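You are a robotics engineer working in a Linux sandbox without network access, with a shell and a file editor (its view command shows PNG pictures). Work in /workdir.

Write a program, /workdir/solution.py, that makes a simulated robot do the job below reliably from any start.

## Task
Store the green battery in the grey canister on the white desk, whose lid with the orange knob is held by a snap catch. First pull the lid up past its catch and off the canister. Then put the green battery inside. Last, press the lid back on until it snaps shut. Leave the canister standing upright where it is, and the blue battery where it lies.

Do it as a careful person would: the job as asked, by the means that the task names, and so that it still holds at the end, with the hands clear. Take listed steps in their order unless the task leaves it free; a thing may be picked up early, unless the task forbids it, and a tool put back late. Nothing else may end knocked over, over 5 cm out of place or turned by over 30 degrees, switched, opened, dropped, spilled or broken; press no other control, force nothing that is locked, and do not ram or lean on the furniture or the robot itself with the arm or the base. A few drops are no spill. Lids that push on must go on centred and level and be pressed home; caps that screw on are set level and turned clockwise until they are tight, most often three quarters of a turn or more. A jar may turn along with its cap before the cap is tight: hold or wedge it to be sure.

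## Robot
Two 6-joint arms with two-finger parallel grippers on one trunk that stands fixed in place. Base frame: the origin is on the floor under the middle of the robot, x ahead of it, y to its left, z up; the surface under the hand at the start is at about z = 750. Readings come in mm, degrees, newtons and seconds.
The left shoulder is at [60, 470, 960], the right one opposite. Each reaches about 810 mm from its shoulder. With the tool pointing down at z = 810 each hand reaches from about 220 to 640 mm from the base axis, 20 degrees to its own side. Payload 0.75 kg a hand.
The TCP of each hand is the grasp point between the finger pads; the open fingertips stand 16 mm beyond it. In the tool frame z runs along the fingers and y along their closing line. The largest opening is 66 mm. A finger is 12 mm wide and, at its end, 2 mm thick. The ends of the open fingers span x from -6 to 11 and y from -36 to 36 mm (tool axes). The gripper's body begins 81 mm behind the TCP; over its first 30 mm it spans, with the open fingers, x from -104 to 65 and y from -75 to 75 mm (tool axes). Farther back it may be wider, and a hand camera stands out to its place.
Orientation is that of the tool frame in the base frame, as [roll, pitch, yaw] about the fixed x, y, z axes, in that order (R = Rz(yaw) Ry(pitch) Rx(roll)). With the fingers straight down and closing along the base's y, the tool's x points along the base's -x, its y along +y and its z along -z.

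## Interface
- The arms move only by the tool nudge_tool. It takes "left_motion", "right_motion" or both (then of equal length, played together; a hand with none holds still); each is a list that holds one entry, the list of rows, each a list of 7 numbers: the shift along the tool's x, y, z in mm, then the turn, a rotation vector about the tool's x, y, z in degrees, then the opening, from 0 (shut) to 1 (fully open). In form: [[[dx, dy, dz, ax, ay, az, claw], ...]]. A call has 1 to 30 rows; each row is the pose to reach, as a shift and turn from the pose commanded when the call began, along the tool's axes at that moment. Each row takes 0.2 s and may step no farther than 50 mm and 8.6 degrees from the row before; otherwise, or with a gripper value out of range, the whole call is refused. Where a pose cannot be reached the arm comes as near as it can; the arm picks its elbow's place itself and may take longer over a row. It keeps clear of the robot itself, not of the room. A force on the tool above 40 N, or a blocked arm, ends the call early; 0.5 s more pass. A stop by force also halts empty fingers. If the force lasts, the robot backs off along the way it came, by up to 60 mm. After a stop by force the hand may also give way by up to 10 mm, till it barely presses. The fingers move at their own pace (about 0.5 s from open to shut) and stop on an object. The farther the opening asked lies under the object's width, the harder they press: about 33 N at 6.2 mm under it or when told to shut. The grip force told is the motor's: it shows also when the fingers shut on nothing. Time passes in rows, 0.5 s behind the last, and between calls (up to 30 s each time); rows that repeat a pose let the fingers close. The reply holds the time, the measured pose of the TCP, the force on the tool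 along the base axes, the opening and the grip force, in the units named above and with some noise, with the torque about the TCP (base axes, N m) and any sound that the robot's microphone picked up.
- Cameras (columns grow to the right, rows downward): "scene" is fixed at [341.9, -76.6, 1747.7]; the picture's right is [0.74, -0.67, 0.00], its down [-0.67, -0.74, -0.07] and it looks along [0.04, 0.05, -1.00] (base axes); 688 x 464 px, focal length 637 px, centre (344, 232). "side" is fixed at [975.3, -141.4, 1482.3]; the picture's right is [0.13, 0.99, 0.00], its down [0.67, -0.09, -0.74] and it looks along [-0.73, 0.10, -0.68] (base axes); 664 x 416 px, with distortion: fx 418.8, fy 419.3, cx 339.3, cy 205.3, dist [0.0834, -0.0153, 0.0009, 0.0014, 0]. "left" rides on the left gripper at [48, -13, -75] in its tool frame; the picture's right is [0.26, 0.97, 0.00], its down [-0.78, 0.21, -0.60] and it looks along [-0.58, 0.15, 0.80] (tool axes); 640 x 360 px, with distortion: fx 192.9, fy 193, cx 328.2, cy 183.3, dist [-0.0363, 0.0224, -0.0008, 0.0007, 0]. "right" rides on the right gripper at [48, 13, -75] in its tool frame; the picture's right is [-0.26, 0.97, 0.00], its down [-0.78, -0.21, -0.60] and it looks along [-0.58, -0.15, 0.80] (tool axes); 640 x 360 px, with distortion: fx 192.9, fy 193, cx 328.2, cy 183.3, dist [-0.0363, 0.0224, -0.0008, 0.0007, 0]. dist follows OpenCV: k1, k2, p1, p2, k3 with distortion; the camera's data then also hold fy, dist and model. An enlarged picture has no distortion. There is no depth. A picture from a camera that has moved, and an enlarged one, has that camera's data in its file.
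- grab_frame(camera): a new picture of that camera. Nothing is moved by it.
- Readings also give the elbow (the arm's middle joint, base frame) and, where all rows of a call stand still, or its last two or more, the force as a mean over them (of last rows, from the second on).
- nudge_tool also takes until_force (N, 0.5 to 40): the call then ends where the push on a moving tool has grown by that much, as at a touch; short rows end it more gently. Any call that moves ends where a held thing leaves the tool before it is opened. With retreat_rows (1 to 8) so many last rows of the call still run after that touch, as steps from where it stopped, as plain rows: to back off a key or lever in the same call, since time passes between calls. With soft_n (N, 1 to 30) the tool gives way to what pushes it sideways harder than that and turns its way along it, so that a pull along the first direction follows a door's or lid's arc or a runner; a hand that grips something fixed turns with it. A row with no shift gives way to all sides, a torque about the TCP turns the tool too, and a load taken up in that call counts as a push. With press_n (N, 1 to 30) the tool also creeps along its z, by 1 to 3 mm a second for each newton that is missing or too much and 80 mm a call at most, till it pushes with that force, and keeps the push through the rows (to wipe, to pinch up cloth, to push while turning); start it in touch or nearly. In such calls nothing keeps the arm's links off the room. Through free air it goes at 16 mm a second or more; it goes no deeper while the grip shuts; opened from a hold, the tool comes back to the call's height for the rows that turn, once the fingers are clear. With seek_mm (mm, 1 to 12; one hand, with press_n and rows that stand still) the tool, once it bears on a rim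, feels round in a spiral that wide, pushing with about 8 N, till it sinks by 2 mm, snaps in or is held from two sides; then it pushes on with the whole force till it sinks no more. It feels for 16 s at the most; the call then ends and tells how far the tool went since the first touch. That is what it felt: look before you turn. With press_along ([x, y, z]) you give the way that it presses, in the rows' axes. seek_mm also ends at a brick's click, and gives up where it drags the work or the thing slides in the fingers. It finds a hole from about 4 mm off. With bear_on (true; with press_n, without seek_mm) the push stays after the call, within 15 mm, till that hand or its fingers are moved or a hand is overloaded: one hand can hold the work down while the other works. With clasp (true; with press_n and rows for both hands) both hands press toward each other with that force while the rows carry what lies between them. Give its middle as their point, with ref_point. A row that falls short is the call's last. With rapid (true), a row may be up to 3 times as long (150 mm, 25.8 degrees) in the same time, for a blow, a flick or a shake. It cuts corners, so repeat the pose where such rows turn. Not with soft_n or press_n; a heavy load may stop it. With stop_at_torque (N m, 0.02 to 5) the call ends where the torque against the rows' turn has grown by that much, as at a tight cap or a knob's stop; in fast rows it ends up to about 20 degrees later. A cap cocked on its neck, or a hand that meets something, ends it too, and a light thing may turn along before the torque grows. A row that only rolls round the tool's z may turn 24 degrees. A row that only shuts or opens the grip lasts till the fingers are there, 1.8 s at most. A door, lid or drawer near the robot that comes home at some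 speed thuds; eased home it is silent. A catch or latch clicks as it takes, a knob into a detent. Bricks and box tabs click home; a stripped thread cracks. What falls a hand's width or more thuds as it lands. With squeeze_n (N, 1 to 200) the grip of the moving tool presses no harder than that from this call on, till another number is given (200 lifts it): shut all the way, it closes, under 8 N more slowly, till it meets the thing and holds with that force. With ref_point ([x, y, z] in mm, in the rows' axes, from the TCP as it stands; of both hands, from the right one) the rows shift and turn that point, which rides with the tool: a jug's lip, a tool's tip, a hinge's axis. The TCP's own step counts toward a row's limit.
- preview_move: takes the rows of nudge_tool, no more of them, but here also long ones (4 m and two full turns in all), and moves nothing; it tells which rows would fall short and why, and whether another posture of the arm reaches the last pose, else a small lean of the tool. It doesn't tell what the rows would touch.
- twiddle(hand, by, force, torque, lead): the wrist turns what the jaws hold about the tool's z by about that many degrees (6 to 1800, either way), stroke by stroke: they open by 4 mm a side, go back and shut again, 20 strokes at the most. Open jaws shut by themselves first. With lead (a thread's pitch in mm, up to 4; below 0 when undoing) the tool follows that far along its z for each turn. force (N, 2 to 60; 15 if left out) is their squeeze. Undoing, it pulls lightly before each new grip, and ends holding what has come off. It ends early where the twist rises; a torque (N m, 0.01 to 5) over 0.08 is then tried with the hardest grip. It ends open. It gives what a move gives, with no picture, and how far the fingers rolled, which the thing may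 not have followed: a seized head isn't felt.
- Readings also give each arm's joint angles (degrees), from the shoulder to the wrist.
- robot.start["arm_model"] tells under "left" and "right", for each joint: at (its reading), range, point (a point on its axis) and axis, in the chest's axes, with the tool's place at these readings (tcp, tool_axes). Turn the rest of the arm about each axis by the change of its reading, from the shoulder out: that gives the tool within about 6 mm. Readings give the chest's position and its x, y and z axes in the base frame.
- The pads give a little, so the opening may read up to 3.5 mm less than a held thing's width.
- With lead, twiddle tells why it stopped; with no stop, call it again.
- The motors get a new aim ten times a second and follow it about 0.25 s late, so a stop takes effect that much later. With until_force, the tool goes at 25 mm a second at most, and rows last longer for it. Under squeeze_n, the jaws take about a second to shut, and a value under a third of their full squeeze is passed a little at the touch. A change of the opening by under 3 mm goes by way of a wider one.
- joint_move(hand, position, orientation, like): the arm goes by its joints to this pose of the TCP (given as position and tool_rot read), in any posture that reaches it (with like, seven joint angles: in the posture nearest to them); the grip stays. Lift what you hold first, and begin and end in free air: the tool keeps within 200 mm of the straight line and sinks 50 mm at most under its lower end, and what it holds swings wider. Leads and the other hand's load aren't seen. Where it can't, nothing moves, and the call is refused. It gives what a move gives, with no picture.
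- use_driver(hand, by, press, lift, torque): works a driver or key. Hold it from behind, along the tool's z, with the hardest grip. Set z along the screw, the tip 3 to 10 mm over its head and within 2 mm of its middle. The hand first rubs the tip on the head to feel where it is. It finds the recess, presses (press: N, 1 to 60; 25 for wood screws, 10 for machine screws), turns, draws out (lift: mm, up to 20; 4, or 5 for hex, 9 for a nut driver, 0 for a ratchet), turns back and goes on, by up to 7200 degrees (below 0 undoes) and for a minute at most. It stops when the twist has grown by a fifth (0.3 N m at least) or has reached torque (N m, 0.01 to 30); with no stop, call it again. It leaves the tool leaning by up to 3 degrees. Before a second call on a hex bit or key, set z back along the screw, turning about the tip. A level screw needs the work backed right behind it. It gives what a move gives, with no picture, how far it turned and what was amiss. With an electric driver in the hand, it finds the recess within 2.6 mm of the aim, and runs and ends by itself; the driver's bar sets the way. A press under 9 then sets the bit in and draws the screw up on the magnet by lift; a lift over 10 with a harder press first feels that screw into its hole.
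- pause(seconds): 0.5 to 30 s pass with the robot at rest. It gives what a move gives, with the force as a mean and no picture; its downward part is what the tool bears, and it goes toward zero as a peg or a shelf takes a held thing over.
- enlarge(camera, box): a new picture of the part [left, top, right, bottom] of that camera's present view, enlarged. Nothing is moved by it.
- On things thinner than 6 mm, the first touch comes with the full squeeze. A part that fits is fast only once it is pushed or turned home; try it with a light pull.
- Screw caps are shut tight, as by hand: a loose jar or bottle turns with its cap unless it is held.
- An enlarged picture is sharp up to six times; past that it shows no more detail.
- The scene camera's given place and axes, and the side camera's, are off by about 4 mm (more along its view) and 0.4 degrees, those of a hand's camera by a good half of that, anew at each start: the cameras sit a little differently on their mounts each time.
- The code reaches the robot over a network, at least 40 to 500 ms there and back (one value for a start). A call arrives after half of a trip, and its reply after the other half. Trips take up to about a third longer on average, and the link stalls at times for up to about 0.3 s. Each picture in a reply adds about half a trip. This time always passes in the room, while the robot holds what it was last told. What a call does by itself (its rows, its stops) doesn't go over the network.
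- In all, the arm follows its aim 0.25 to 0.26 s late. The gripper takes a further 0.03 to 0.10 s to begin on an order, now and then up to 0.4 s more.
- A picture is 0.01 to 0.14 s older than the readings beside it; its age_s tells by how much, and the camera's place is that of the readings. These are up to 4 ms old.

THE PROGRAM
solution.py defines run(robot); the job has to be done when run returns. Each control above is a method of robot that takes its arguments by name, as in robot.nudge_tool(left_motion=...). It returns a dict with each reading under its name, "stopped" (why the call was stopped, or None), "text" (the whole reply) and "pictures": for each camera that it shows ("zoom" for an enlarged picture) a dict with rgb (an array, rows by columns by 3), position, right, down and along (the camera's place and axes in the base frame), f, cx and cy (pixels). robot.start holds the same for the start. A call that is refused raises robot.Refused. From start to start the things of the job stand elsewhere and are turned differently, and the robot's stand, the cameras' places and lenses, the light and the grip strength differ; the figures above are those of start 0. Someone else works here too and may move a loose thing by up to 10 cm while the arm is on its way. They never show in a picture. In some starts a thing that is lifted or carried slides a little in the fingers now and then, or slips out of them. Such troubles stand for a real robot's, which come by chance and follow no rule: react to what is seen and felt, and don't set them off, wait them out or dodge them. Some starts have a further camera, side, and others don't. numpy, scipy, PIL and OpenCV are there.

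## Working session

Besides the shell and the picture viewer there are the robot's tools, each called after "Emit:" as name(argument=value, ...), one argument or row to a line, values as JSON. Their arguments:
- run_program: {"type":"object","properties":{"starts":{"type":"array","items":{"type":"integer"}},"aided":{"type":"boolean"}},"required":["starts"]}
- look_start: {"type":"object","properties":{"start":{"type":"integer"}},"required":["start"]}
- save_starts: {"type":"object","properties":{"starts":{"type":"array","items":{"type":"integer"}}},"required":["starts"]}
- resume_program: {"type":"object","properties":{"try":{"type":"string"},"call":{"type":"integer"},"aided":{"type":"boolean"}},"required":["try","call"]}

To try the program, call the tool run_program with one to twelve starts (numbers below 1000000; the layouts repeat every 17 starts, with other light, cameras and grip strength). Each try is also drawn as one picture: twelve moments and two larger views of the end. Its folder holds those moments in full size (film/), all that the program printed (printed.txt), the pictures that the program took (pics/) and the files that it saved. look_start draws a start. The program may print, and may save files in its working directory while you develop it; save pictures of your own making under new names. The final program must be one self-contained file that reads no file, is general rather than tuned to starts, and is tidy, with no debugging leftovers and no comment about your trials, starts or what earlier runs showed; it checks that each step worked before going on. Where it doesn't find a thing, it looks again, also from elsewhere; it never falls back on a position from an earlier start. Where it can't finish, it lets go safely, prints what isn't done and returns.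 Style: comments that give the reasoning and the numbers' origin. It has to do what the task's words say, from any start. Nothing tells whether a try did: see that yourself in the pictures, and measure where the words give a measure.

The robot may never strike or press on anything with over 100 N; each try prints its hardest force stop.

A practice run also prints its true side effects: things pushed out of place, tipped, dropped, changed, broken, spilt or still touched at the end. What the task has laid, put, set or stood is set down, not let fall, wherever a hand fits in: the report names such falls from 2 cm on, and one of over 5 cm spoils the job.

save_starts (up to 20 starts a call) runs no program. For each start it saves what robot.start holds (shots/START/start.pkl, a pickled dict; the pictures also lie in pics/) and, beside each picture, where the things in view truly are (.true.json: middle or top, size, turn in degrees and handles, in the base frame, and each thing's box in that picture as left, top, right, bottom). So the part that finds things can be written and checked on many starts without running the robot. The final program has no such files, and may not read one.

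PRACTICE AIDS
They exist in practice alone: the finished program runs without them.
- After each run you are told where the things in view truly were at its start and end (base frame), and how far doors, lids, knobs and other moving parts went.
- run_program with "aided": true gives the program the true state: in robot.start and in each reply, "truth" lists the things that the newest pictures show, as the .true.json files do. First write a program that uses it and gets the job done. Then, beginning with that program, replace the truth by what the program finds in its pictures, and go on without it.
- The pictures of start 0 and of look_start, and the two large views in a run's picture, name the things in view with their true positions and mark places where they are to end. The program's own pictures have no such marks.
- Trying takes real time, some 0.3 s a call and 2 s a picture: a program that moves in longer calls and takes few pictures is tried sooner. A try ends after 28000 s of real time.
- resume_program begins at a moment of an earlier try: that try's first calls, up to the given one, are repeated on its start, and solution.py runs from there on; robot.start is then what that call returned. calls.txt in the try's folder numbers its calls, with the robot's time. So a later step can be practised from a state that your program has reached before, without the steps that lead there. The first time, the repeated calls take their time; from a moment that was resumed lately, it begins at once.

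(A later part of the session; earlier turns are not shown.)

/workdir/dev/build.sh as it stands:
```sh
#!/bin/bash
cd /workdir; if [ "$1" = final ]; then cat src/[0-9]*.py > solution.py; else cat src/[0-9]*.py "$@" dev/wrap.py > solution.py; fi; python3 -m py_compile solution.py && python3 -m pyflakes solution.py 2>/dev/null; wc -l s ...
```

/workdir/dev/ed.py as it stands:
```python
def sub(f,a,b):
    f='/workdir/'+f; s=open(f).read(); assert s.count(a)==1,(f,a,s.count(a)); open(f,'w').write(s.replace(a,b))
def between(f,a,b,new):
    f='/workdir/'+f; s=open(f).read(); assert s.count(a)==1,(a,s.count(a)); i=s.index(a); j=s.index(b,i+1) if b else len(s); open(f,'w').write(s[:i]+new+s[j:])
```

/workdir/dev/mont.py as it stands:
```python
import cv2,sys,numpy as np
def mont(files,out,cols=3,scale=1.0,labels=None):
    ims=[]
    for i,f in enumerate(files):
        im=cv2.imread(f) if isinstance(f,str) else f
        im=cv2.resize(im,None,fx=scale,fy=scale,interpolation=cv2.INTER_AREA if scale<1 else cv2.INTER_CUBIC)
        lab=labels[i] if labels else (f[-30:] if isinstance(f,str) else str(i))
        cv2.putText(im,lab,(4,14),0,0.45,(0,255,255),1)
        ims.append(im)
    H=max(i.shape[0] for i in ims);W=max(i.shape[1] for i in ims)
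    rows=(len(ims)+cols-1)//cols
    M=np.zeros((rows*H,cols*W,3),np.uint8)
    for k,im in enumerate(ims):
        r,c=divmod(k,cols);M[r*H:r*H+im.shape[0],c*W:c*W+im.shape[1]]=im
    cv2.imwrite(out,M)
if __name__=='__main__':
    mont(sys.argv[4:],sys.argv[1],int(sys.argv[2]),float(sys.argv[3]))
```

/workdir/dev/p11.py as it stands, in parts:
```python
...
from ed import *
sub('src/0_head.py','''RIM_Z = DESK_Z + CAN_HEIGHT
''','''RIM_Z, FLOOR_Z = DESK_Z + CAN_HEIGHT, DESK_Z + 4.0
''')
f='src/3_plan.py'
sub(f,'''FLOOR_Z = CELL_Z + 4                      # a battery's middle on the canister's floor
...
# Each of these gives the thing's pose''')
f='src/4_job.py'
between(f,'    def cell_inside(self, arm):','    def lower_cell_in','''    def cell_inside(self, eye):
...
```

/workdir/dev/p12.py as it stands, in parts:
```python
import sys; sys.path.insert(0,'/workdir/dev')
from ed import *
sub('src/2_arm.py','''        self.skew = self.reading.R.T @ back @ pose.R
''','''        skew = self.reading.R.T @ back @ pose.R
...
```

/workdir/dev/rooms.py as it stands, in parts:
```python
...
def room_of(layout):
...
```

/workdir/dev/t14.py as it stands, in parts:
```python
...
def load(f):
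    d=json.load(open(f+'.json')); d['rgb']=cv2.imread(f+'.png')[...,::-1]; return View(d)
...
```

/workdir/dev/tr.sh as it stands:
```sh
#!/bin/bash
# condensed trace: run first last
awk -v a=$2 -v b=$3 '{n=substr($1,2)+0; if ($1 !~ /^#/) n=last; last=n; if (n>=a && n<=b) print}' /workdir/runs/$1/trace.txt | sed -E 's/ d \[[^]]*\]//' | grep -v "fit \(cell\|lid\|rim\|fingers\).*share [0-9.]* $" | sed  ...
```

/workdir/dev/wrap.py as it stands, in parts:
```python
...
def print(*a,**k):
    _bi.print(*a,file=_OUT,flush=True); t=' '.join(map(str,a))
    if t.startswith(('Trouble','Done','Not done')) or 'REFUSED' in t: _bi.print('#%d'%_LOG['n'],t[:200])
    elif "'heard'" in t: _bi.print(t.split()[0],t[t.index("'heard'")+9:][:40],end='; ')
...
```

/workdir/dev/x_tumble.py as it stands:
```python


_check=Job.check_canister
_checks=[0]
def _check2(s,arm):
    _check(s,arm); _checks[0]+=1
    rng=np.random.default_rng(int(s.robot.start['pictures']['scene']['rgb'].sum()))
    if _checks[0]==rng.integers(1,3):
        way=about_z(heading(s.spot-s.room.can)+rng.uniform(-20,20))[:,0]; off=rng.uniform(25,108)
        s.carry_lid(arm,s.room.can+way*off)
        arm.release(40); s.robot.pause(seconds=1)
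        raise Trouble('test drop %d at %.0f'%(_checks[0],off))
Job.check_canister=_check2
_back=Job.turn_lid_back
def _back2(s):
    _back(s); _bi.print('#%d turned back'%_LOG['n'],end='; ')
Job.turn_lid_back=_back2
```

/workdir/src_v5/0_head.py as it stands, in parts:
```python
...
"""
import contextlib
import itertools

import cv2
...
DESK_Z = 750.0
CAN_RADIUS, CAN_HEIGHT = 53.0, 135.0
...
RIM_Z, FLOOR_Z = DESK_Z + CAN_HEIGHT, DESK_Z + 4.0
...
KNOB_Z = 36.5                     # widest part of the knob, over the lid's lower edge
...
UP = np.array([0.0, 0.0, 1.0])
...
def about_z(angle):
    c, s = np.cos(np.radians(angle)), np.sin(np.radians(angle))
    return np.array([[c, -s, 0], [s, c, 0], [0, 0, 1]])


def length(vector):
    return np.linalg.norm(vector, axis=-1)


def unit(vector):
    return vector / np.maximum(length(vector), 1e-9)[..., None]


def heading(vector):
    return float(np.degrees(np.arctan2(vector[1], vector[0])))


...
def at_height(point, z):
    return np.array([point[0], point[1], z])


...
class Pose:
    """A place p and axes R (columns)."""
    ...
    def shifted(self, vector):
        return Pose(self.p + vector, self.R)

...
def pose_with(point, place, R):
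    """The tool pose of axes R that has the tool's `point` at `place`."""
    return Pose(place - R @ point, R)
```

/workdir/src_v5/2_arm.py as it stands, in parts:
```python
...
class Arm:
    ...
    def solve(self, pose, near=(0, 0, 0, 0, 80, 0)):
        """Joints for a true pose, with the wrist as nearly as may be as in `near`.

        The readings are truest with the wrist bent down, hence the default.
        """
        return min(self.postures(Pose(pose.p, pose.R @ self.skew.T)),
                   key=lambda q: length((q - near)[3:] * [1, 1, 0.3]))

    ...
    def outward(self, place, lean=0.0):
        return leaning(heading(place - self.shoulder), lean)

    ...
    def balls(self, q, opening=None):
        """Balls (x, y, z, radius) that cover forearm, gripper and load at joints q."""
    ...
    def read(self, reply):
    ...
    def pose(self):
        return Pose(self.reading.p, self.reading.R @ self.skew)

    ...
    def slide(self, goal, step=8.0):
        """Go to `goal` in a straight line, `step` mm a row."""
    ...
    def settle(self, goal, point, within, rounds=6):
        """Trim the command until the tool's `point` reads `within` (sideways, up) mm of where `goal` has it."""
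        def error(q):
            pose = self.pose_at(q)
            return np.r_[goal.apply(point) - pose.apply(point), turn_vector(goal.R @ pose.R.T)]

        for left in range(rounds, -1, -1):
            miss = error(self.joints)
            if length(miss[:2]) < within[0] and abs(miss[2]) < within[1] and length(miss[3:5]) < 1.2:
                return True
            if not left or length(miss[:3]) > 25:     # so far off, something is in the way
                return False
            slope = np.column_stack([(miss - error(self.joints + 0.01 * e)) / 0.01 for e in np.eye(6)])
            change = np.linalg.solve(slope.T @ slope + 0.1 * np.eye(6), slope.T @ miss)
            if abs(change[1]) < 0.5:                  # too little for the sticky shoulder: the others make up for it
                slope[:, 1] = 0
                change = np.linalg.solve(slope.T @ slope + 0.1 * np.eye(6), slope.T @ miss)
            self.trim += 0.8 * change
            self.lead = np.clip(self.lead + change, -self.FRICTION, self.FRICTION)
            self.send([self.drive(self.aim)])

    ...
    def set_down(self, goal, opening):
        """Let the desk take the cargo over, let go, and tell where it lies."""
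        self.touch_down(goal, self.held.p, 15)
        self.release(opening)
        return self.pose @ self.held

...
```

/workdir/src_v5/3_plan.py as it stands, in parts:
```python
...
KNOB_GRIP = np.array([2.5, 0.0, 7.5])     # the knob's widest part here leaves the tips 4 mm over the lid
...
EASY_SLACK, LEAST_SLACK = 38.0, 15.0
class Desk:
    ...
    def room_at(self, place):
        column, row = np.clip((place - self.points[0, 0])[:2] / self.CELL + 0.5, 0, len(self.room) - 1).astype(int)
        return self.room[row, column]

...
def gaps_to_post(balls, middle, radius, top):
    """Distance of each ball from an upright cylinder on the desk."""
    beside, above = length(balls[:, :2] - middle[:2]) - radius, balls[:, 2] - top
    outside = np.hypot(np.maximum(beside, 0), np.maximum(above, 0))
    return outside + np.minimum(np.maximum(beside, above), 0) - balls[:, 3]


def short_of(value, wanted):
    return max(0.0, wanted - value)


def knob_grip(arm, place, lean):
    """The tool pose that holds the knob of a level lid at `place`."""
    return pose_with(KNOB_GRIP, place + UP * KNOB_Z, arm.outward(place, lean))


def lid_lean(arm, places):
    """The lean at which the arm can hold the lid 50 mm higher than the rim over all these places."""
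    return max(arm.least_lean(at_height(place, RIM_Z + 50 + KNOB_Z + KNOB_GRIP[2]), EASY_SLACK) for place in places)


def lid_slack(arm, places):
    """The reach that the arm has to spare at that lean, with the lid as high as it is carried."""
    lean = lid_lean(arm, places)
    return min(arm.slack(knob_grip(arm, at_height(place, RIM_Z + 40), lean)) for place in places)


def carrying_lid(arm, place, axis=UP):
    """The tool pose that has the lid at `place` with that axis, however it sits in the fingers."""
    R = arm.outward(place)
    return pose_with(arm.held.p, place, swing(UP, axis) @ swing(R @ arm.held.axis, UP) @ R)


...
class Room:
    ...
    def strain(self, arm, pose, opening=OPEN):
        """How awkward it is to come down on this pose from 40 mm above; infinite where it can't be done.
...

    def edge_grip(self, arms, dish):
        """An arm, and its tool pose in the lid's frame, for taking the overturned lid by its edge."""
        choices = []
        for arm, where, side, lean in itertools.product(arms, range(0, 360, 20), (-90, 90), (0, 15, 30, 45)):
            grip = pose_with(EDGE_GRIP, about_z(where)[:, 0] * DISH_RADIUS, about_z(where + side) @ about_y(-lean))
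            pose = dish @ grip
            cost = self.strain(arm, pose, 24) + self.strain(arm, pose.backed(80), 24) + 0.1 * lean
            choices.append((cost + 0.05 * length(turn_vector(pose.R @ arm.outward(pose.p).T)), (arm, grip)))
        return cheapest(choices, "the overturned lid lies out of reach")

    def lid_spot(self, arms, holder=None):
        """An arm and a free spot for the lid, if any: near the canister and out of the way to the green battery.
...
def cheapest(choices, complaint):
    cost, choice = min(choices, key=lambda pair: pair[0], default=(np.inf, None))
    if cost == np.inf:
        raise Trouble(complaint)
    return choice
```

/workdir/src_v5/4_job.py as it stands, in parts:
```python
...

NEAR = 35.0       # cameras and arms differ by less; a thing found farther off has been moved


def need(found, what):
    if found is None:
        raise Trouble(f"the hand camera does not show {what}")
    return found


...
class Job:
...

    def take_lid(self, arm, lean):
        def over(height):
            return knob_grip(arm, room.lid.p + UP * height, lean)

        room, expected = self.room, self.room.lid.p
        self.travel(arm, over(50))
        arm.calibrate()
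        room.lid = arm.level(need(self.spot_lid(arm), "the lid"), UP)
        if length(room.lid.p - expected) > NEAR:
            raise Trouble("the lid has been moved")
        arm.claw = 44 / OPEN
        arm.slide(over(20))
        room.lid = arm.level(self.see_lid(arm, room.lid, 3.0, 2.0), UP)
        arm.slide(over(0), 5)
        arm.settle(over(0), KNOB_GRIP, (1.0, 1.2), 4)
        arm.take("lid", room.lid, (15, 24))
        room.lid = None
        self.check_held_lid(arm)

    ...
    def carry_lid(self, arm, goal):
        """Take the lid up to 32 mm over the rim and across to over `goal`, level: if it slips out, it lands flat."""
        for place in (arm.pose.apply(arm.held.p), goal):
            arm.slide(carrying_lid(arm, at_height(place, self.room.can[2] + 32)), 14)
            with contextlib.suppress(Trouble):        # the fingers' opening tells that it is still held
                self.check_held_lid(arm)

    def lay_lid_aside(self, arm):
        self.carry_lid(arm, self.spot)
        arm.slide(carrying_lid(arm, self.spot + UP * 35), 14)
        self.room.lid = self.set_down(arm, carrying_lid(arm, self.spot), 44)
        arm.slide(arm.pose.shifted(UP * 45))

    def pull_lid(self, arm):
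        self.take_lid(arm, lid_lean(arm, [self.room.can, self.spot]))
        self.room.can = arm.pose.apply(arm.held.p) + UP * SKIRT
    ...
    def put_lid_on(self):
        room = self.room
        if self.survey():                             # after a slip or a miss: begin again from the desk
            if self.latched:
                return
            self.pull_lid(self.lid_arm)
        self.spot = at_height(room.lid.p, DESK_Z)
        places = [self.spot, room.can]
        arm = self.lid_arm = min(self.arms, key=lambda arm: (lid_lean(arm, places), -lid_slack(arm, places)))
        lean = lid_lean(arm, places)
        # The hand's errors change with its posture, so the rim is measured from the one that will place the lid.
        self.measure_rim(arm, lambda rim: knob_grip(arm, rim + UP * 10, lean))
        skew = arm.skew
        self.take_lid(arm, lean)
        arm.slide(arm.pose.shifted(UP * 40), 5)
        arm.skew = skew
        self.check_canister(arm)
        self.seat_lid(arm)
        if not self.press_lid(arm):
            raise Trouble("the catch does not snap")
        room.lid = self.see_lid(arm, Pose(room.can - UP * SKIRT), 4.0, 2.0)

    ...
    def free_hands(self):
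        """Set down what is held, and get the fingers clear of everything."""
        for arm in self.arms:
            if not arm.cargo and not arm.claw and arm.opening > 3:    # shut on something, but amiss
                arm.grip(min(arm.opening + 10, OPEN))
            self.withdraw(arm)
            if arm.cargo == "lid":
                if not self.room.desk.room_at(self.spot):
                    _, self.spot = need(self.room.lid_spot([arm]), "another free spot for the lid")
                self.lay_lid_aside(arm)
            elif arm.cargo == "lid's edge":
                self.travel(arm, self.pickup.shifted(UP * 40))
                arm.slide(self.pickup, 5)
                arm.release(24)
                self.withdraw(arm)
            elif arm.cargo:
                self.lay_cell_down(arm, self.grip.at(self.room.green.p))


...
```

```bash
cd /workdir && cat > dev/e6.py <<'E'
import sys; sys.path.insert(0,'/workdir/dev')
from ed import *
sub('src/2_arm.py','''length(miss[:3]) > 25:     # so far off, something is in the way''','''length(miss[:3]) > 12:     # friction accounts for 9 mm; beyond, something is in the way''')
sub('src/0_head.py','import contextlib\n','import contextlib\nimport copy\n')
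sub('src/3_plan.py','''def knob_grip(arm, place, lean):
    """The tool pose that holds the knob of a level lid at `place`."""
    return pose_with(KNOB_GRIP, place + UP * KNOB_Z, arm.outward(place, lean))
''','''def knob_grip(arm, place, lean, twist=0.0):
    """The tool pose that holds the knob of a level lid at `place`."""
    return pose_with(KNOB_GRIP, place + UP * KNOB_Z, about_z(twist) @ arm.outward(place, lean))
''')
sub('src/3_plan.py','''    def edge_grip(self, arms, dish):''','''    def lid_grip(self, arm):
        """The lean and the twist for taking the lid from the desk.

        The canister is taller than the fingers are long, so where the lid has come
        to lie close to it the gripper's body has to be turned or leaned away.
        """
        without_lid, least = copy.copy(self), lid_lean(arm, [self.lid.p, self.can])
        without_lid.lid = None
        grips = itertools.product({least, max(least, 20)}, range(-105, 106, 15))
        return cheapest([(without_lid.strain(arm, knob_grip(arm, self.lid.p, *grip)) + np.abs(grip) @ (0.3, 0.08), grip)
                         for grip in grips], "the lid lies out of reach")

    def edge_grip(self, arms, dish):''')
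sub('src/4_job.py','''    def take_lid(self, arm, lean):
        def over(height):
            return knob_grip(arm, room.lid.p + UP * height, lean)
''','''    def take_lid(self, arm, lean, twist=0.0):
        def over(height):
            return knob_grip(arm, room.lid.p + UP * height, lean, twist)
''')
sub('src/4_job.py','''    def lay_lid_aside(self, arm):
        self.carry_lid(arm, self.spot)
        arm.slide(carrying_lid(arm, self.spot + UP * 35), 14)
        self.room.lid = self.set_down(arm, carrying_lid(arm, self.spot), 44)
''','''    def lay_lid_aside(self, arm):
        room = self.room
        if not room.desk.room_at(self.spot) or length((self.spot - room.can)[:2]) < ELBOW_ROOM:
            _, self.spot = need(room.lid_spot(self.arms, arm), "another free spot for the lid")
        self.carry_lid(arm, self.spot)
        arm.slide(carrying_lid(arm, self.spot + UP * 35), 14)
        room.lid = self.set_down(arm, carrying_lid(arm, self.spot), 44)
''')
sub('src/4_job.py','''                if not self.room.desk.room_at(self.spot):
                    _, self.spot = need(self.room.lid_spot([arm]), "another free spot for the lid")
''','')
sub('src/4_job.py','''        lean = lid_lean(arm, places)
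        # The hand''','''        lean, twist = room.lid_grip(arm)
        # The hand''')
sub('src/4_job.py','''        self.take_lid(arm, lean)
        arm.slide(arm.pose.shifted(UP * 40), 5)
''','''        self.take_lid(arm, lean, twist)
        away = at_height(self.spot - room.can, 0)
        arm.slide(arm.pose.shifted(UP * 40 + unit(away) * short_of(length(away), ELBOW_ROOM)), 5)
''')
sub('src/4_job.py','''has been moved

''','''has been moved
ELBOW_ROOM = CAN_RADIUS + 80      # from a lid nearer to the canister's middle, the finger rail reaches over the rim

''')
E
python3 dev/e6.py; cat > dev/t38.py <<'E'
exec(open('dev/rooms.py').read())
for lay in range(17):
    room=room_of(lay); spot=room.lid.p.copy()
    def pick():
        places=[room.lid.p,room.can]
        return min(room.arms,key=lambda arm:(lid_lean(arm,places),-lid_slack(arm,places)))
    arm=pick(); t=time.time()
    out=['%2d %s d%.0f least %d normal %s %.2fs |'%(lay,arm.side[0],length((spot-room.can)[:2]),lid_lean(arm,[spot,room.can]),room.lid_grip(arm),time.time()-t)]
    for da in (0,-45,45,-90,90,180):
        room.lid=Pose(at_height(room.can+about_z(heading(spot-room.can)+da)[:,0]*110,DESK_Z)); arm=pick()
        try:
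            g=room.lid_grip(arm); pose=knob_grip(arm,room.lid.p,*g)
            out.append('%s%s g%.0f'%(arm.side[0],g,gaps_to_post(arm.balls(arm.solve(pose),44),room.can,CAN_RADIUS,RIM_Z).min()))
        except Trouble: out.append('--')
    print(*out)
E
python3 dev/t38.py
```

```text
 0 r d207 least 10 normal (10, 0) 0.04s | r(20, 15) g27 r(20, 0) g24 r(20, 60) g28 r(10, -15) g16 -- --
 1 r d208 least 0 normal (0, 0) 0.04s | r(20, 60) g27 r(20, 0) g27 r(0, -75) g14 r(0, -60) g5 -- --
 2 r d206 least 0 normal (0, 0) 0.04s | r(20, 30) g26 r(20, -15) g27 r(10, 75) g16 -- l(20, -60) g27 l(4, 45) g6
 3 l d207 least 0 normal (0, 0) 0.04s | l(20, -75) g26 l(2, 60) g9 l(20, -30) g26 -- -- --
 4 r d197 least 2 normal (2, 0) 0.04s | r(20, 60) g26 r(20, 0) g28 r(20, 75) g16 r(20, 0) g25 l(28, -45) g28 r(10, -75) g15
 5 r d237 least 0 normal (0, 0) 0.04s | r(20, 75) g26 r(20, 30) g26 r(0, -60) g11 r(20, 60) g14 r(6, -30) g8 r(0, -60) g5
 6 l d174 least 16 normal (16, 0) 0.04s | l(16, 45) g23 l(16, 0) g23 -- l(20, 0) g25 r(40, 30) g33 l(26, -60) g22
 7 r d247 least 0 normal (0, 0) 0.04s | r(20, 45) g27 r(20, 0) g27 r(20, 90) g28 r(20, -15) g24 -- r(4, 30) g11
 8 r d213 least 0 normal (0, 0) 0.04s | r(20, 60) g27 r(20, 15) g26 r(0, -75) g14 r(0, -60) g5 -- --
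 9 r d201 least 0 normal (0, 0) 0.04s | r(20, 45) g26 r(20, 0) g25 r(12, 75) g19 r(0, 105) g7 l(20, -60) g28 l(8, 45) g12
10 r d198 least 0 normal (0, 0) 0.04s | r(20, 45) g28 r(20, 75) g24 r(0, -90) g14 -- r(6, -45) g7 --
11 r d334 least 6 normal (6, 0) 0.04s | r(20, 15) g28 r(20, -15) g25 r(10, 60) g16 l(4, 75) g3 l(14, -75) g20 l(20, 0) g25
12 r d236 least 6 normal (6, 0) 0.04s | r(20, 45) g27 r(20, 0) g28 -- r(6, -60) g10 l(20, -60) g26 l(6, 60) g12
13 r d258 least 0 normal (0, 0) 0.04s | r(20, 45) g27 r(20, 30) g24 r(20, 90) g28 -- -- r(0, 45) g4
14 r d203 least 0 normal (0, 0) 0.04s | r(20, 30) g27 r(20, 45) g28 r(20, 75) g27 -- l(18, -60) g21 l(12, 0) g12
15 r d205 least 0 normal (0, 0) 0.04s | r(20, 60) g27 r(20, 15) g27 r(2, -75) g14 -- -- --
16 r d246 least 0 normal (0, 0) 0.04s | r(20, 60) g27 r(20, 0) g25 r(4, -75) g12 r(20, 0) g24 -- r(0, 30) g12
```

```bash
cd /workdir && cat > dev/e7.py <<'E'
import sys; sys.path.insert(0,'/workdir/dev')
from ed import *
between('src/3_plan.py','    def lid_grip(self, arm):','    def edge_grip','''    def lid_grip(self):
        """The arm, its lean and its twist for taking the lid from the desk to the canister.

        The canister is taller than the fingers are long, so where the lid has come
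        to lie close to it the gripper's body has to be turned or leaned away.
        """
        without_lid, places, choices = copy.copy(self), [self.lid.p, self.can], []
        without_lid.lid = None
        for arm in self.arms:
            least, slack = lid_lean(arm, places), lid_slack(arm, places)
            for lean, twist in itertools.product((least, max(least, 20)), range(-105, 106, 15)):
                if slack > LEAST_SLACK:
                    cost = without_lid.strain(arm, knob_grip(arm, self.lid.p, lean, twist))
                    cost += short_of(slack, EASY_SLACK) + 0.4 * lean + 0.08 * abs(twist)
                    choices.append((cost, (arm, lean, twist)))
        return cheapest(choices, "the lid lies out of reach")

''')
sub('src/4_job.py','''        places = [self.spot, room.can]
        arm = self.lid_arm = min(self.arms, key=lambda arm: (lid_lean(arm, places), -lid_slack(arm, places)))
        lean, twist = room.lid_grip(arm)
''','''        arm, lean, twist = room.lid_grip()
        self.lid_arm = arm
''')
E
python3 dev/e7.py; cat > dev/t38.py <<'E'
exec(open('dev/rooms.py').read())
for lay in range(17):
    room=room_of(lay); spot=room.lid.p.copy()
    def pick():
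        places=[room.lid.p,room.can]
        return min(room.arms,key=lambda arm:(lid_lean(arm,places),-lid_slack(arm,places)))
    arm=pick(); t=time.time(); g=room.lid_grip()
    out=['%2d %s d%.0f least %d normal %s%s %.2fs |'%(lay,arm.side[0],length((spot-room.can)[:2]),lid_lean(arm,[spot,room.can]),g[0].side[0],g[1:],time.time()-t)]
    for da in (0,-45,45,-90,90,180):
        room.lid=Pose(at_height(room.can+about_z(heading(spot-room.can)+da)[:,0]*110,DESK_Z))
        try:
            arm,*g=room.lid_grip(); pose=knob_grip(arm,room.lid.p,*g)
            out.append('%s%s g%.0f'%(arm.side[0],g,gaps_to_post(arm.balls(arm.solve(pose),44),room.can,CAN_RADIUS,RIM_Z).min()))
        except Trouble: out.append('--(%.0f)'%room.desk.room_at(room.lid.p))
    print(*out)
E
python3 dev/t38.py
```

```text
 0 r d207 least 10 normal r(10, 0) 0.04s | r[10, 15] g13 r[20, 0] g24 r[10, 60] g14 r[10, -15] g16 --(0) l[34, -15] g40
 1 r d208 least 0 normal r(0, 0) 0.04s | r[20, 60] g27 r[20, 0] g27 r[0, -75] g14 r[0, -60] g5 l[24, -45] g33 --(0)
 2 r d206 least 0 normal r(0, 0) 0.04s | r[20, 30] g26 r[20, -15] g27 r[10, 75] g16 --(0) l[20, -60] g27 l[4, 45] g6
 3 l d207 least 0 normal l(0, 0) 0.04s | l[0, 105] g16 r[12, 60] g17 l[20, -30] g26 r[10, 15] g13 --(0) --(0)
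 4 r d197 least 2 normal r(2, 0) 0.04s | r[20, 60] g26 r[20, 0] g28 r[20, 75] g16 r[20, 0] g25 l[28, -45] g28 l[28, 0] g38
 5 r d237 least 0 normal r(0, 0) 0.04s | r[0, -105] g15 r[20, 30] g26 r[0, -60] g11 r[20, 60] g14 l[38, -30] g36 r[0, -60] g5
 6 l d174 least 16 normal l(16, 0) 0.08s | l[16, 45] g23 l[16, 0] g23 r[40, 30] g51 l[16, 0] g18 r[40, 30] g33 l[26, -60] g22
 7 r d247 least 0 normal r(0, 0) 0.04s | r[20, 45] g27 r[20, 0] g27 r[8, 90] g12 r[20, -15] g24 l[26, -45] g27 r[4, 30] g11
 8 r d213 least 0 normal r(0, 0) 0.04s | r[20, 60] g27 r[20, 15] g26 r[0, -75] g14 r[0, -60] g5 l[24, -45] g33 --(0)
 9 r d201 least 0 normal r(0, 0) 0.05s | r[20, 45] g26 r[20, 0] g25 r[12, 75] g19 r[0, 105] g7 l[10, -60] g14 l[8, 45] g12
10 r d198 least 0 normal r(0, 0) 0.04s | r[20, 45] g28 r[20, 75] g24 r[0, -90] g14 --(0) l[16, -45] g22 --(0)
11 r d334 least 6 normal r(6, 0) 0.04s | r[20, 15] g28 r[20, -15] g25 r[10, 60] g16 l[4, 75] g3 l[14, -75] g20 l[20, 0] g25
12 r d236 least 6 normal r(6, 0) 0.04s | r[20, 45] g27 r[20, 0] g28 --(20) r[6, -60] g10 l[20, -60] g26 l[6, 60] g12
13 r d258 least 0 normal r(0, 0) 0.04s | r[20, 45] g27 r[20, 30] g24 r[20, 90] g28 --(0) l[28, -45] g31 l[28, -45] g19
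14 r d203 least 0 normal r(0, 0) 0.04s | r[20, 30] g27 r[20, 45] g28 r[20, 75] g27 --(0) l[18, -60] g21 l[12, 0] g12
15 r d205 least 0 normal r(0, 0) 0.04s | r[20, 60] g27 r[20, 15] g27 r[2, -75] g14 --(0) l[32, -45] g38 l[32, -45] g13
16 r d246 least 0 normal r(0, 0) 0.04s | r[20, 60] g27 r[20, 0] g25 r[4, -75] g12 r[20, 0] g24 l[38, -45] g35 r[0, 30] g12
```

```bash
cd /workdir && sed -e 's/rng.uniform(-20,20)/rng.uniform(-35,35)/; s/rng.uniform(25,108)/rng.uniform(102,110)/' dev/x_tumble.py > dev/x_near.py && dev/build.sh dev/x_near.py
```

```text
1773 solution.py
```

Emit:
run_program(
  starts=[810014,810001,810002,810003,810005,810006,810008,810011,810012],
  aided=true,
)

```text
start 810014: the program ran to its end; ended at 329 s after 215 calls; force stops 0; side effects: none; picture: runs/053_start810014/film.png
truly, at the start (base frame, mm): canister middle [327.0, -106.0, 817.0], turned 113.0 degrees; aa battery middle [452.0, -33.0, 757.0], turned -112.0 degrees; lid middle [327.0, -106.0, 893.0], turned 113.0 degrees; aa battery middle [258.0, -244.0, 757.0], turned -45.0 degrees
truly, at the end (base frame, mm): canister middle [328.0, -105.0, 817.0], turned 113.0 degrees; aa battery middle [327.0, -111.0, 761.0], turned -121.0 degrees; lid middle [328.0, -105.0, 893.0], turned 158.0 degrees; aa battery middle [258.0, -244.0, 757.0], turned -45.0 degrees
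truly, parts that move: ctrl key slides from 0 (shut) to 2 (open) mm: -0 at the start, -0 to -0 on the way, -0 at the end; shift key slides from 0 (shut) to 2 (open) mm: -0 at the start, -0 to -0 on the way, -0 at the end; caps key slides from 0 (shut) to 2 (open) mm: -0 at the start, -0 to -0 on the way, -0 at the end; tab key slides from 0 (shut) to 2 (open) mm: -0 at the start, -0 to -0 on the way, -0 at the end; esc key slides from 0 (shut) to 2 (open) mm: -0 at the start, -0 to -0 on the way, -0 at the end; alt key slides from 0 (shut) to 2 (open) mm: -0 at the start, -0 to -0 on the way, -0 at the end; letter a key slides from 0 (shut) to 2 (open) mm: -0 at the start, -0 to -0 on the way, -0 at the end; letter z key slides from 0 (shut) to 2 (open) mm: -0 at the start, -0 to -0 on the way, -0 at the end
#21 'pop'}; #59 Trouble: the fingers shut to 0.0 mm, not on the battery.
#167 'thud'}; #168 Trouble: test drop 2 at 109.
#206 'snap'}; #215 Done: the green battery is in the canister and the lid has snapped shut.

start 810001: the program ran to its end; ended at 303 s after 197 calls; force stops 0; side effects: none; picture: runs/053_start810001/film.png
truly, at the start (base frame, mm): canister middle [296.0, -7.0, 817.0], turned -35.0 degrees; aa battery middle [587.0, -41.0, 757.0], turned 15.0 degrees; lid middle [296.0, -7.0, 893.0], turned -35.0 degrees; aa battery middle [246.0, -207.0, 757.0], turned -45.0 degrees
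truly, at the end (base frame, mm): canister middle [297.0, -7.0, 817.0], turned -34.0 degrees; aa battery middle [289.0, -23.0, 761.0], turned 65.0 degrees; aa battery middle [246.0, -207.0, 757.0], turned -45.0 degrees; lid middle [297.0, -7.0, 892.0], turned -151.0 degrees
#21 'pop'}; #31 'thud'}; #32 Trouble: test drop 1 at 109.
#107 turned back; #188 'snap'}; #190 'pop'}; #191 'snap'}; #197 Done: the green battery is in the canister and the lid has snapped shut.

start 810002: the program ran to its end; ended at 341 s after 228 calls; force stops 0; side effects: none; picture: runs/053_start810002/film.png
truly, at the start (base frame, mm): canister middle [236.0, 65.0, 817.0], turned -177.0 degrees; aa battery middle [308.0, 289.0, 757.0], turned 76.0 degrees; lid middle [236.0, 65.0, 893.0], turned -177.0 degrees
truly, at the end (base frame, mm): canister middle [238.0, 63.0, 817.0], turned -175.0 degrees; lid middle [238.0, 63.0, 893.0], turned -45.0 degrees
truly, parts that move: ctrl key slides from 0 (shut) to 2 (open) mm: -0 at the start, -0 to -0 on the way, -0 at the end; shift key slides from 0 (shut) to 2 (open) mm: -0 at the start, -0 to -0 on the way, -0 at the end; caps key slides from 0 (shut) to 2 (open) mm: -0 at the start, -0 to -0 on the way, -0 at the end; tab key slides from 0 (shut) to 2 (open) mm: -0 at the start, -0 to -0 on the way, -0 at the end; esc key slides from 0 (shut) to 2 (open) mm: -0 at the start, -0 to -0 on the way, -0 at the end
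#22 'pop'}; #110 'thud'}; #111 Trouble: test drop 2 at 102.
#181 turned back; #219 'snap'}; #228 Done: the green battery is in the canister and the lid has snapped shut.

start 810003: the program ran to its end; ended at 444 s after 303 calls; force stops 0; side effects: none; picture: runs/053_start810003/film.png
truly, at the start (base frame, mm): canister middle [383.0, -63.0, 817.0], turned 46.0 degrees; aa battery middle [562.0, 39.0, 757.0], turned -162.0 degrees; lid middle [383.0, -63.0, 893.0], turned 46.0 degrees; aa battery middle [337.0, -165.0, 757.0], turned -45.0 degrees
truly, at the end (base frame, mm): canister middle [385.0, -67.0, 817.0], turned 48.0 degrees; lid middle [385.0, -67.0, 893.0], turned -159.0 degrees; aa battery middle [337.0, -165.0, 757.0], turned -45.0 degrees
truly, parts that move: ctrl key slides from 0 (shut) to 2 (open) mm: -0 at the start, -0 to -0 on the way, -0 at the end; shift key slides from 0 (shut) to 2 (open) mm: -0 at the start, -0 to -0 on the way, -0 at the end; caps key slides from 0 (shut) to 2 (open) mm: -0 at the start, -0 to -0 on the way, -0 at the end; tab key slides from 0 (shut) to 2 (open) mm: -0 at the start, -0 to -0 on the way, -0 at the end; esc key slides from 0 (shut) to 2 (open) mm: -0 at the start, -0 to -0 on the way, -0 at the end; alt key slides from 0 (shut) to 2 (open) mm: -0 at the start, -0 to -0 on the way, -0 at the end; one key slides from 0 (shut) to 2 (open) mm: -0 at the start, -0 to -0 on the way, -0 at the end; letter a key slides from 0 (shut) to 2 (open) mm: -0 at the start, -0 to -0 on the way, -0 at the end
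#18 'pop'}; #181 'thud'}; #182 Trouble: test drop 2 at 105.
#257 turned back; #294 'snap'}; #296 'pop'}; #297 'snap'}; #303 Done: the green battery is in the canister and the lid has snapped shut.

start 810005: the program ran to its end; ended at 122 s after 106 calls; force stops 0; side effects: none; picture: runs/053_start810005/film.png
truly, at the start (base frame, mm): canister middle [469.0, 57.0, 817.0], turned -174.0 degrees; aa battery middle [582.0, 136.0, 757.0], turned 133.0 degrees; lid middle [469.0, 57.0, 893.0], turned -174.0 degrees; aa battery middle [337.0, -166.0, 757.0], turned -45.0 degrees
truly, at the end (base frame, mm): canister middle [471.0, 55.0, 817.0], turned -174.0 degrees; aa battery middle [462.0, 64.0, 761.0], turned 129.0 degrees; aa battery middle [337.0, -166.0, 757.0], turned -45.0 degrees
#22 'pop'}; #32 'thud'}; #33 Trouble: test drop 1 at 108.
#78 Trouble: the lid lies out of reach.
#82 Trouble: the lid lies out of reach.
#86 Trouble: the lid lies out of reach.
#90 Trouble: the lid lies out of reach.
#94 Trouble: the lid lies out of reach.
#98 Trouble: the lid lies out of reach.
#102 Trouble: the lid lies out of reach.
#106 Trouble: the lid lies out of reach.
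#106 Not done: the lid is not snapped back on.

start 810006: the program ran to its end; ended at 351 s after 227 calls; force stops 0; side effects: battery was pushed out of place; picture: runs/053_start810006/film.png
truly, at the start (base frame, mm): canister middle [352.0, -74.0, 817.0], turned -139.0 degrees; aa battery middle [521.0, -68.0, 757.0], turned 31.0 degrees; lid middle [352.0, -74.0, 893.0], turned -139.0 degrees; aa battery middle [358.0, -318.0, 757.0], turned -45.0 degrees
truly, at the end (base frame, mm): canister middle [352.0, -80.0, 817.0], turned -139.0 degrees; lid middle [352.0, -80.0, 893.0], turned -172.0 degrees
truly, parts that move: ctrl key slides from 0 (shut) to 2 (open) mm: -0 at the start, -0 to -0 on the way, -0 at the end; shift key slides from 0 (shut) to 2 (open) mm: -0 at the start, -0 to -0 on the way, -0 at the end; caps key slides from 0 (shut) to 2 (open) mm: -0 at the start, -0 to -0 on the way, -0 at the end; tab key slides from 0 (shut) to 2 (open) mm: -0 at the start, -0 to -0 on the way, -0 at the end; alt key slides from 0 (shut) to 2 (open) mm: -0 at the start, -0 to -0 on the way, -0 at the end; esc key slides from 0 (shut) to 2 (open) mm: -0 at the start, -0 to -0 on the way, -0 at the end; letter a key slides from 0 (shut) to 2 (open) mm: -0 at the start, -0 to -0 on the way, -0 at the end; letter z key slides from 0 (shut) to 2 (open) mm: -0 at the start, -0 to -0 on the way, -0 at the end
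#20 'pop'}; #108 'thud'}; #109 Trouble: test drop 2 at 104.
#181 turned back; #224 'snap'}; #227 Done: the green battery is in the canister and the lid has snapped shut.

start 810008: the program ran to its end; ended at 387 s after 195 calls; force stops 0; side effects: none; picture: runs/053_start810008/film.png
truly, at the start (base frame, mm): canister middle [315.0, -18.0, 817.0], turned -149.0 degrees; aa battery middle [557.0, 107.0, 757.0], turned -113.0 degrees; lid middle [315.0, -18.0, 893.0], turned -149.0 degrees; aa battery middle [202.0, -163.0, 757.0], turned -45.0 degrees
truly, at the end (base frame, mm): canister middle [317.0, -25.0, 817.0], turned -148.0 degrees; aa battery middle [317.0, -23.0, 761.0], turned -67.0 degrees; aa battery middle [202.0, -163.0, 757.0], turned -45.0 degrees; lid middle [317.0, -25.0, 893.0], turned 101.0 degrees
truly, parts that move: ctrl key slides from 0 (shut) to 2 (open) mm: -0 at the start, -0 to -0 on the way, -0 at the end; shift key slides from 0 (shut) to 2 (open) mm: -0 at the start, -0 to -0 on the way, -0 at the end; caps key slides from 0 (shut) to 2 (open) mm: -0 at the start, -0 to -0 on the way, -0 at the end; tab key slides from 0 (shut) to 2 (open) mm: -0 at the start, -0 to -0 on the way, -0 at the end
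#21 'pop'}; #31 'thud'}; #32 Trouble: test drop 1 at 104.
#108 turned back; #186 'snap'}; #195 Done: the green battery is in the canister and the lid has snapped shut.

start 810011: the program ran to its end; ended at 243 s after 168 calls; force stops 0; side effects: none; picture: runs/053_start810011/film.png
truly, at the start (base frame, mm): canister middle [337.0, 0.0, 817.0], turned 5.0 degrees; aa battery middle [547.0, 20.0, 757.0], turned -176.0 degrees; lid middle [337.0, 0.0, 893.0], turned 5.0 degrees; aa battery middle [333.0, -169.0, 757.0], turned -45.0 degrees
truly, at the end (base frame, mm): canister middle [338.0, 3.0, 817.0], turned 4.0 degrees; aa battery middle [336.0, 4.0, 761.0], turned 117.0 degrees; lid middle [338.0, 3.0, 893.0], turned -44.0 degrees; aa battery middle [333.0, -169.0, 757.0], turned -45.0 degrees
truly, parts that move: esc key slides from 0 (shut) to 2 (open) mm: -0 at the start, -0 to -0 on the way, -0 at the end; caps key slides from 0 (shut) to 2 (open) mm: -0 at the start, -0 to -0 on the way, -0 at the end; tab key slides from 0 (shut) to 2 (open) mm: -0 at the start, -0 to -0 on the way, -0 at the end; one key slides from 0 (shut) to 2 (open) mm: -0 at the start, -0 to -0 on the way, -0 at the end; ctrl key slides from 0 (shut) to 2 (open) mm: -0 at the start, -0 to -0 on the way, -0 at the end; shift key slides from 0 (shut) to 2 (open) mm: -0 at the start, -0 to -0 on the way, -0 at the end
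#23 'pop'}; #121 'thud'}; #122 Trouble: test drop 2 at 110.
#159 'snap'}; #168 Done: the green battery is in the canister and the lid has snapped shut.

start 810012: the program ran to its end; ended at 198 s after 162 calls; force stops 0; side effects: battery was pushed out of place; picture: runs/053_start810012/film.png
truly, at the start (base frame, mm): canister middle [328.0, -89.0, 817.0], turned 129.0 degrees; aa battery middle [518.0, -49.0, 757.0], turned 111.0 degrees; lid middle [328.0, -89.0, 893.0], turned 129.0 degrees; aa battery middle [328.0, -246.0, 757.0], turned -45.0 degrees
truly, at the end (base frame, mm): canister middle [332.0, -87.0, 817.0], turned 129.0 degrees; aa battery middle [325.0, -95.0, 761.0], turned 57.0 degrees; lid middle [332.0, -87.0, 893.0], turned 117.0 degrees; aa battery middle [310.0, -261.0, 757.0], turned -38.0 degrees
truly, parts that move: ctrl key slides from 0 (shut) to 2 (open) mm: -0 at the start, -0 to -0 on the way, -0 at the end; shift key slides from 0 (shut) to 2 (open) mm: -0 at the start, -0 to -0 on the way, -0 at the end; caps key slides from 0 (shut) to 2 (open) mm: -0 at the start, -0 to -0 on the way, -0 at the end; tab key slides from 0 (shut) to 2 (open) mm: -0 at the start, -0 to -0 on the way, -0 at the end; esc key slides from 0 (shut) to 2 (open) mm: -0 at the start, -0 to -0 on the way, -0 at the end; alt key slides from 0 (shut) to 2 (open) mm: -0 at the start, -0 to -0 on the way, -0 at the end; letter a key slides from 0 (shut) to 2 (open) mm: -0 at the start, -0 to -0 on the way, -0 at the end; one key slides from 0 (shut) to 2 (open) mm: -0 at the start, -0 to -0 on the way, -0 at the end
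#21 'pop'}; #116 'thud'}; #117 Trouble: test drop 2 at 109.
#153 'snap'}; #162 Done: the green battery is in the canister and the lid has snapped shut.
```

```bash
cd /workdir && dev/tr.sh 053_start810014 50 62; echo; dev/tr.sh 053_start810005 28 40;  dev/tr.sh 053_start810005 74 78; grep "fit lid" runs/053_start810005/trace.txt | tail -2; python3 dev/mont.py view/a.png 3 0.5 runs/053_start810005/film.png runs/053_start810006/film.png runs/053_start810012/film.png
```

```text
#51 t74 << level [456.8 -30.6 771.2] skew [-0.1  2.9  0.1]
#51 t74 << choose_grip left -106 40 fall 55.0 slant 0 [456.8 -30.6 771.2] [-39.  61.  54. -49.  57.  91.]
#54 settle False rounds 2 [-1.2  0.9 -6.3] -> [-1.3  1.6 -4.4] [ 0.3  0.4 -0.1] q [-39.  59.  54. -48.  58.  90.]
#55 t80 << level [461.3 -29.7 771. ] skew [-0.1  2.8  0.1]
#56 settle False rounds 0 [ 2.9 -2.2 11.5] -> [ 2.9 -2.2 11.5] [-0.7 -0.9  0.1] q [-39.  60.  53. -48.  58.  90.]
#58 touch [ 2.7 -2.1 11.7] F [-6.7  5.   0.6] lag,Fz [(-6.2, 0.9), (-7.0, -3.9), (-4.3, -7.6), (11.4, 5.2), (11.5, 5.6)]
#59 grip left (0,) -> 0.0
Trouble: the fingers shut to 0.0 mm, not on the battery.
#59 t86 >> free_hands
#60 t89 >> store_cell

#29 t40  can [467, 56, 817] t0 y-175 | aa  [582, 136, 757] t0 y133 
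#31 t43  can [467, 56, 817] t0 y-175 | aa  [582, 136, 757] t0 y133 
#32 nudge_tool {'heard': 'thud'}
#32 grip right (40,) -> 39.8
Trouble: test drop 1 at 108.
#33 t46 >> free_hands
#34 t47 >> take_lid_off
#38 t56  can [467, 56, 817] t0 y-175 | aa  [582, 136, 757] t0 y133
#40 t56 >> store_cell
#76 t108  can [471, 55, 817] t0 y-174 | aa  [462, 64, 761] t7 y129
Trouble: the lid lies out of reach.
#78 t108 >> free_hands
#78 t108 >> put_lid_on
#104 t108 fit lid p [567.4  49.1 864.3] d [  2.3 -10.9  -9.4] axis [ 0.  14.3 55.5] share 0.36 
#104 t108 fit lid p [574.8  33.6 754.6] d [-0.2  1.6  4.6] axis [-0.3 -0.8 57.3] share 0.90 
```

View /workdir/view/a.png

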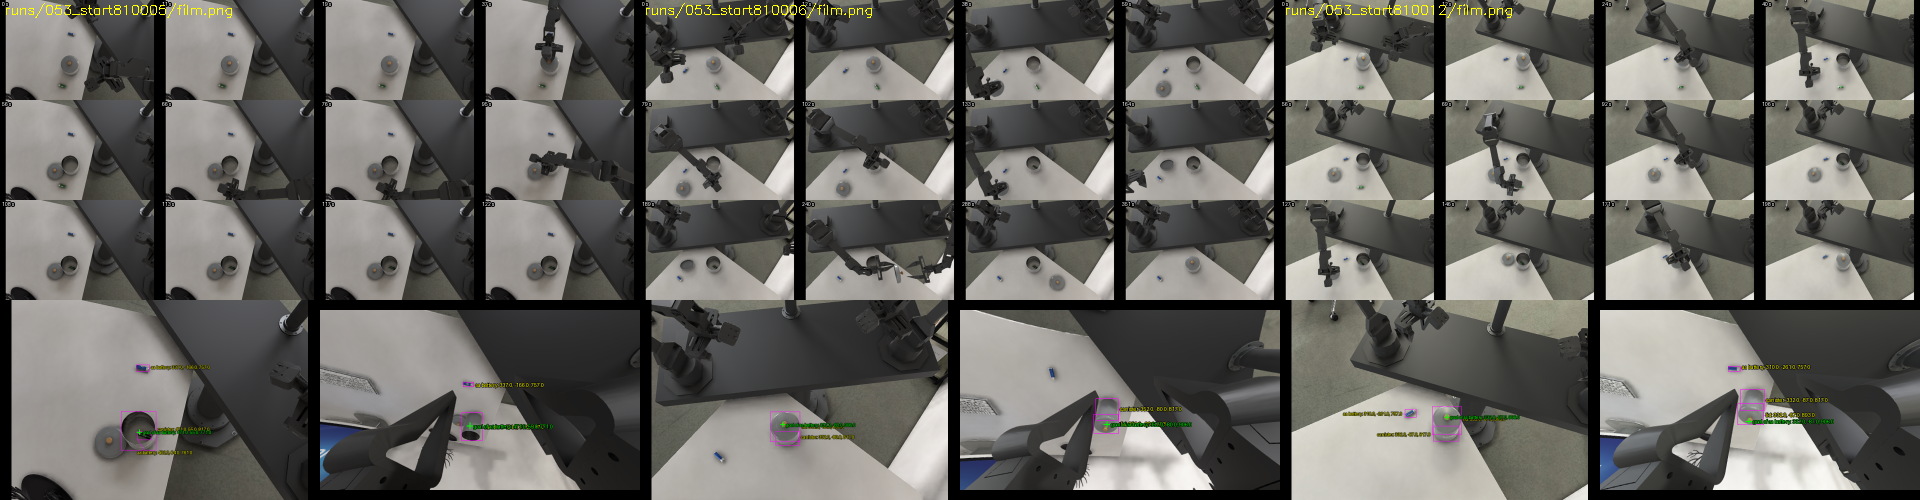

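```bash
cd /workdir && python3 - <<'E'
import sys; sys.path.insert(0,'/workdir/dev')
from ed import *
sub('src/2_arm.py','''length(miss[:3]) > 12:     # friction accounts for 9 mm; beyond, something is in the way''','''length(miss[:3]) > 25:     # so far off, something is in the way''')
import pickle
for r in ('810006','810012'):
    L=pickle.load(open(f'runs/053_start{r}/log.pkl','rb')); last=None
    for f in L['fits']:
        t=[(o['name'][:3],[int(v) for v in o['centre']],o['tilt']) for o in f['truth'] if o['name'][:2] in('aa','li')]
        if t!=last and f['n']>100: print(f['n'],t)
        last=t
E
dev/tr.sh 053_start810006 108 185 | grep -v "  can \["
```

```text
102 [('aa ', [361, -66, 761], 3), ('lid', [391, -102, 936], 1), ('aa ', [358, -318, 757], 0)]
107 [('aa ', [361, -66, 761], 3), ('lid', [345, -174, 935], 1), ('aa ', [358, -318, 757], 0)]
134 [('aa ', [361, -66, 761], 3), ('lid', [328, -296, 773], 149)]
137 [('aa ', [361, -66, 761], 3), ('lid', [328, -296, 773], 149), ('aa ', [420, -367, 757], 95)]
153 [('aa ', [361, -66, 761], 3), ('lid', [469, 78, 1036], 85)]
155 [('aa ', [361, -66, 761], 3), ('lid', [469, 78, 1035], 85)]
167 [('aa ', [361, -66, 761], 3), ('lid', [506, 99, 927], 1)]
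169 [('aa ', [361, -66, 761], 3), ('lid', [505, 98, 926], 1)]
184 [('aa ', [361, -66, 761], 3)]
188 [('aa ', [361, -66, 761], 3), ('lid', [507, 97, 772], 0), ('aa ', [420, -367, 757], 95)]
194 [('aa ', [361, -66, 761], 3), ('lid', [507, 97, 772], 0)]
202 [('aa ', [361, -66, 761], 3), ('lid', [507, 98, 772], 0)]
205 [('aa ', [361, -66, 761], 3), ('lid', [505, 104, 933], 2)]
207 [('aa ', [361, -66, 761], 3), ('lid', [383, -27, 937], 2), ('aa ', [420, -367, 757], 95)]
210 [('aa ', [361, -66, 761], 3), ('lid', [339, -50, 921], 12), ('aa ', [420, -367, 757], 95)]
219 [('aa ', [360, -70, 761], 4), ('lid', [350, -77, 895], 3), ('aa ', [420, -367, 757], 95)]
226 [('aa ', [360, -72, 761], 11), ('lid', [352, -80, 893], 0), ('aa ', [420, -367, 757], 95)]
105 [('aa ', [321, -99, 761], 4), ('lid', [490, -291, 772], 0), ('aa ', [328, -246, 757], 0)]
108 [('aa ', [321, -99, 761], 4), ('lid', [485, -293, 933], 0), ('aa ', [328, -246, 757], 0)]
110 [('aa ', [321, -99, 761], 4), ('lid', [367, -122, 935], 1), ('aa ', [328, -246, 757], 0)]
113 [('aa ', [321, -99, 761], 4), ('lid', [366, -123, 934], 0), ('aa ', [328, -246, 757], 0)]
115 [('aa ', [321, -99, 761], 4), ('lid', [352, -198, 936], 0), ('aa ', [328, -246, 757], 0)]
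121 [('aa ', [321, -99, 761], 4), ('lid', [324, -228, 772], 0), ('aa ', [312, -259, 757], 164)]
122 [('aa ', [321, -99, 761], 4), ('lid', [324, -228, 772], 0), ('aa ', [312, -259, 757], 166)]
123 [('aa ', [321, -99, 761], 4), ('lid', [324, -228, 772], 0), ('aa ', [312, -258, 757], 162)]
126 [('aa ', [321, -99, 761], 4), ('lid', [324, -228, 772], 0), ('aa ', [312, -259, 757], 167)]
127 [('aa ', [321, -99, 761], 4), ('lid', [324, -228, 772], 0), ('aa ', [311, -259, 757], 172)]
129 [('aa ', [321, -99, 761], 4), ('lid', [324, -228, 772], 0), ('aa ', [311, -260, 757], 173)]
131 [('aa ', [321, -99, 761], 4), ('lid', [324, -228, 772], 0), ('aa ', [312, -259, 757], 166)]
133 [('aa ', [321, -99, 761], 4), ('lid', [324, -228, 772], 0), ('aa ', [311, -260, 757], 175)]
135 [('aa ', [321, -99, 761], 4), ('lid', [324, -228, 772], 0), ('aa ', [312, -259, 757], 166)]
138 [('aa ', [321, -99, 761], 4), ('lid', [324, -228, 772], 1), ('aa ', [310, -261, 757], 174)]
141 [('aa ', [321, -99, 761], 4), ('lid', [324, -233, 934], 0), ('aa ', [310, -261, 757], 167)]
143 [('aa ', [321, -99, 761], 4), ('lid', [368, -122, 935], 1), ('aa ', [310, -261, 757], 167)]
146 [('aa ', [321, -99, 761], 4), ('lid', [313, -113, 923], 10), ('aa ', [310, -261, 757], 167)]
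154 [('aa ', [323, -96, 761], 4), ('lid', [329, -88, 893], 1), ('aa ', [310, -261, 757], 167)]
161 [('aa ', [325, -95, 761], 3), ('lid', [332, -87, 893], 0), ('aa ', [310, -261, 757], 167)]
#108 nudge_tool {'heard': 'thud'}
#108 grip right (40,) -> 40.2
Trouble: test drop 2 at 104.
#109 t147 >> free_hands
#110 t149 >> put_lid_on
#130 t186 >> turn_lid_back
#132 t186 << lid_spot left [502.3  95.7 750. ] 24
#132 t186 << lid_spot right [ 478.3 -216.3  750. ] 0
#132 t186 >> take_dish
#134 t186  
#134 t186  
#134 t186  
#134 t186  
#134 t186  
#134 t186  
#134 t186  
#134 t186  
#134 t186  
#134 t186  
#134 t186  
#134 t186  
#138 t201  
#138 t201  
#138 t201  
#138 t201  
#138 t201  
#138 t201  
#138 t201  
#138 t201  
#138 t201  
#138 t201  
#138 t201  
#138 t201  
#138 t201  
#141 t204  
#141 t204  
#141 t204  
#141 t204  
#141 t204  
#141 t204  
#141 t204  
#141 t204  
#141 t204  
#141 t204  
#141 t204  
#141 t204  
#141 t204  
#141 t204 >> close_in right
#143 t208  
#145 settle True rounds 1 [-1.7  0.3 -1.9] -> [ 0.   0.2 -0.8] [-0.3 -0.1 -0.1] q [ 41.   7. 149. -92.  21. 105.]
#146 grip right (0,) -> 0.6
#153 t237 >> close_in left
#157 settle True rounds 1 [-0.3  0.8 -2.4] -> [ 0.6 -0.5 -1.1] [ 0.2 -0.1 -0. ] q [-24.  20.  92. -81.  58. -75.]
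#158 grip left (0,) -> 19.7
#159 grip left (0,) -> 19.7
#160 grip right (24,) -> 23.7
#165 t264 >> lay_lid_aside left
#171 settle True rounds 0 [-0.4 -1.1  1. ] -> [-0.4 -1.1  1. ] [-0.2 -0.1 -0.1] q [-40.  44.  72.  -1.  48.   1.]
#179 touch [ 1.9 -2.2  5.3] F [ 2.4 -2.2 -0.3] lag,Fz [(1.4, 5.2), (2.8, 5.9), (5.1, 7.7), (7.6, 9.1), (10.1, 12.5)]
#180 grip left (44,) -> 43.7
#180 t279 << set_down [504.6  93.1 755.4]
```

```bash
cd /workdir && dev/build.sh final && awk 'length>120{print FILENAME": "FNR}' solution.py; python3 -m pyflakes solution.py; python3 -m pycodestyle --max-line-length=120 solution.py 2>&1 | head; rm -rf src_v5; cp -r src src_v5; cp solution.py dev/final_v5.py; grep -n "open(\|pickle\|truth\|imwrite" solution.py
```

```text
1670 solution.py
python3.13: No module named pycodestyle
python3.13: No module named pyflakes
```

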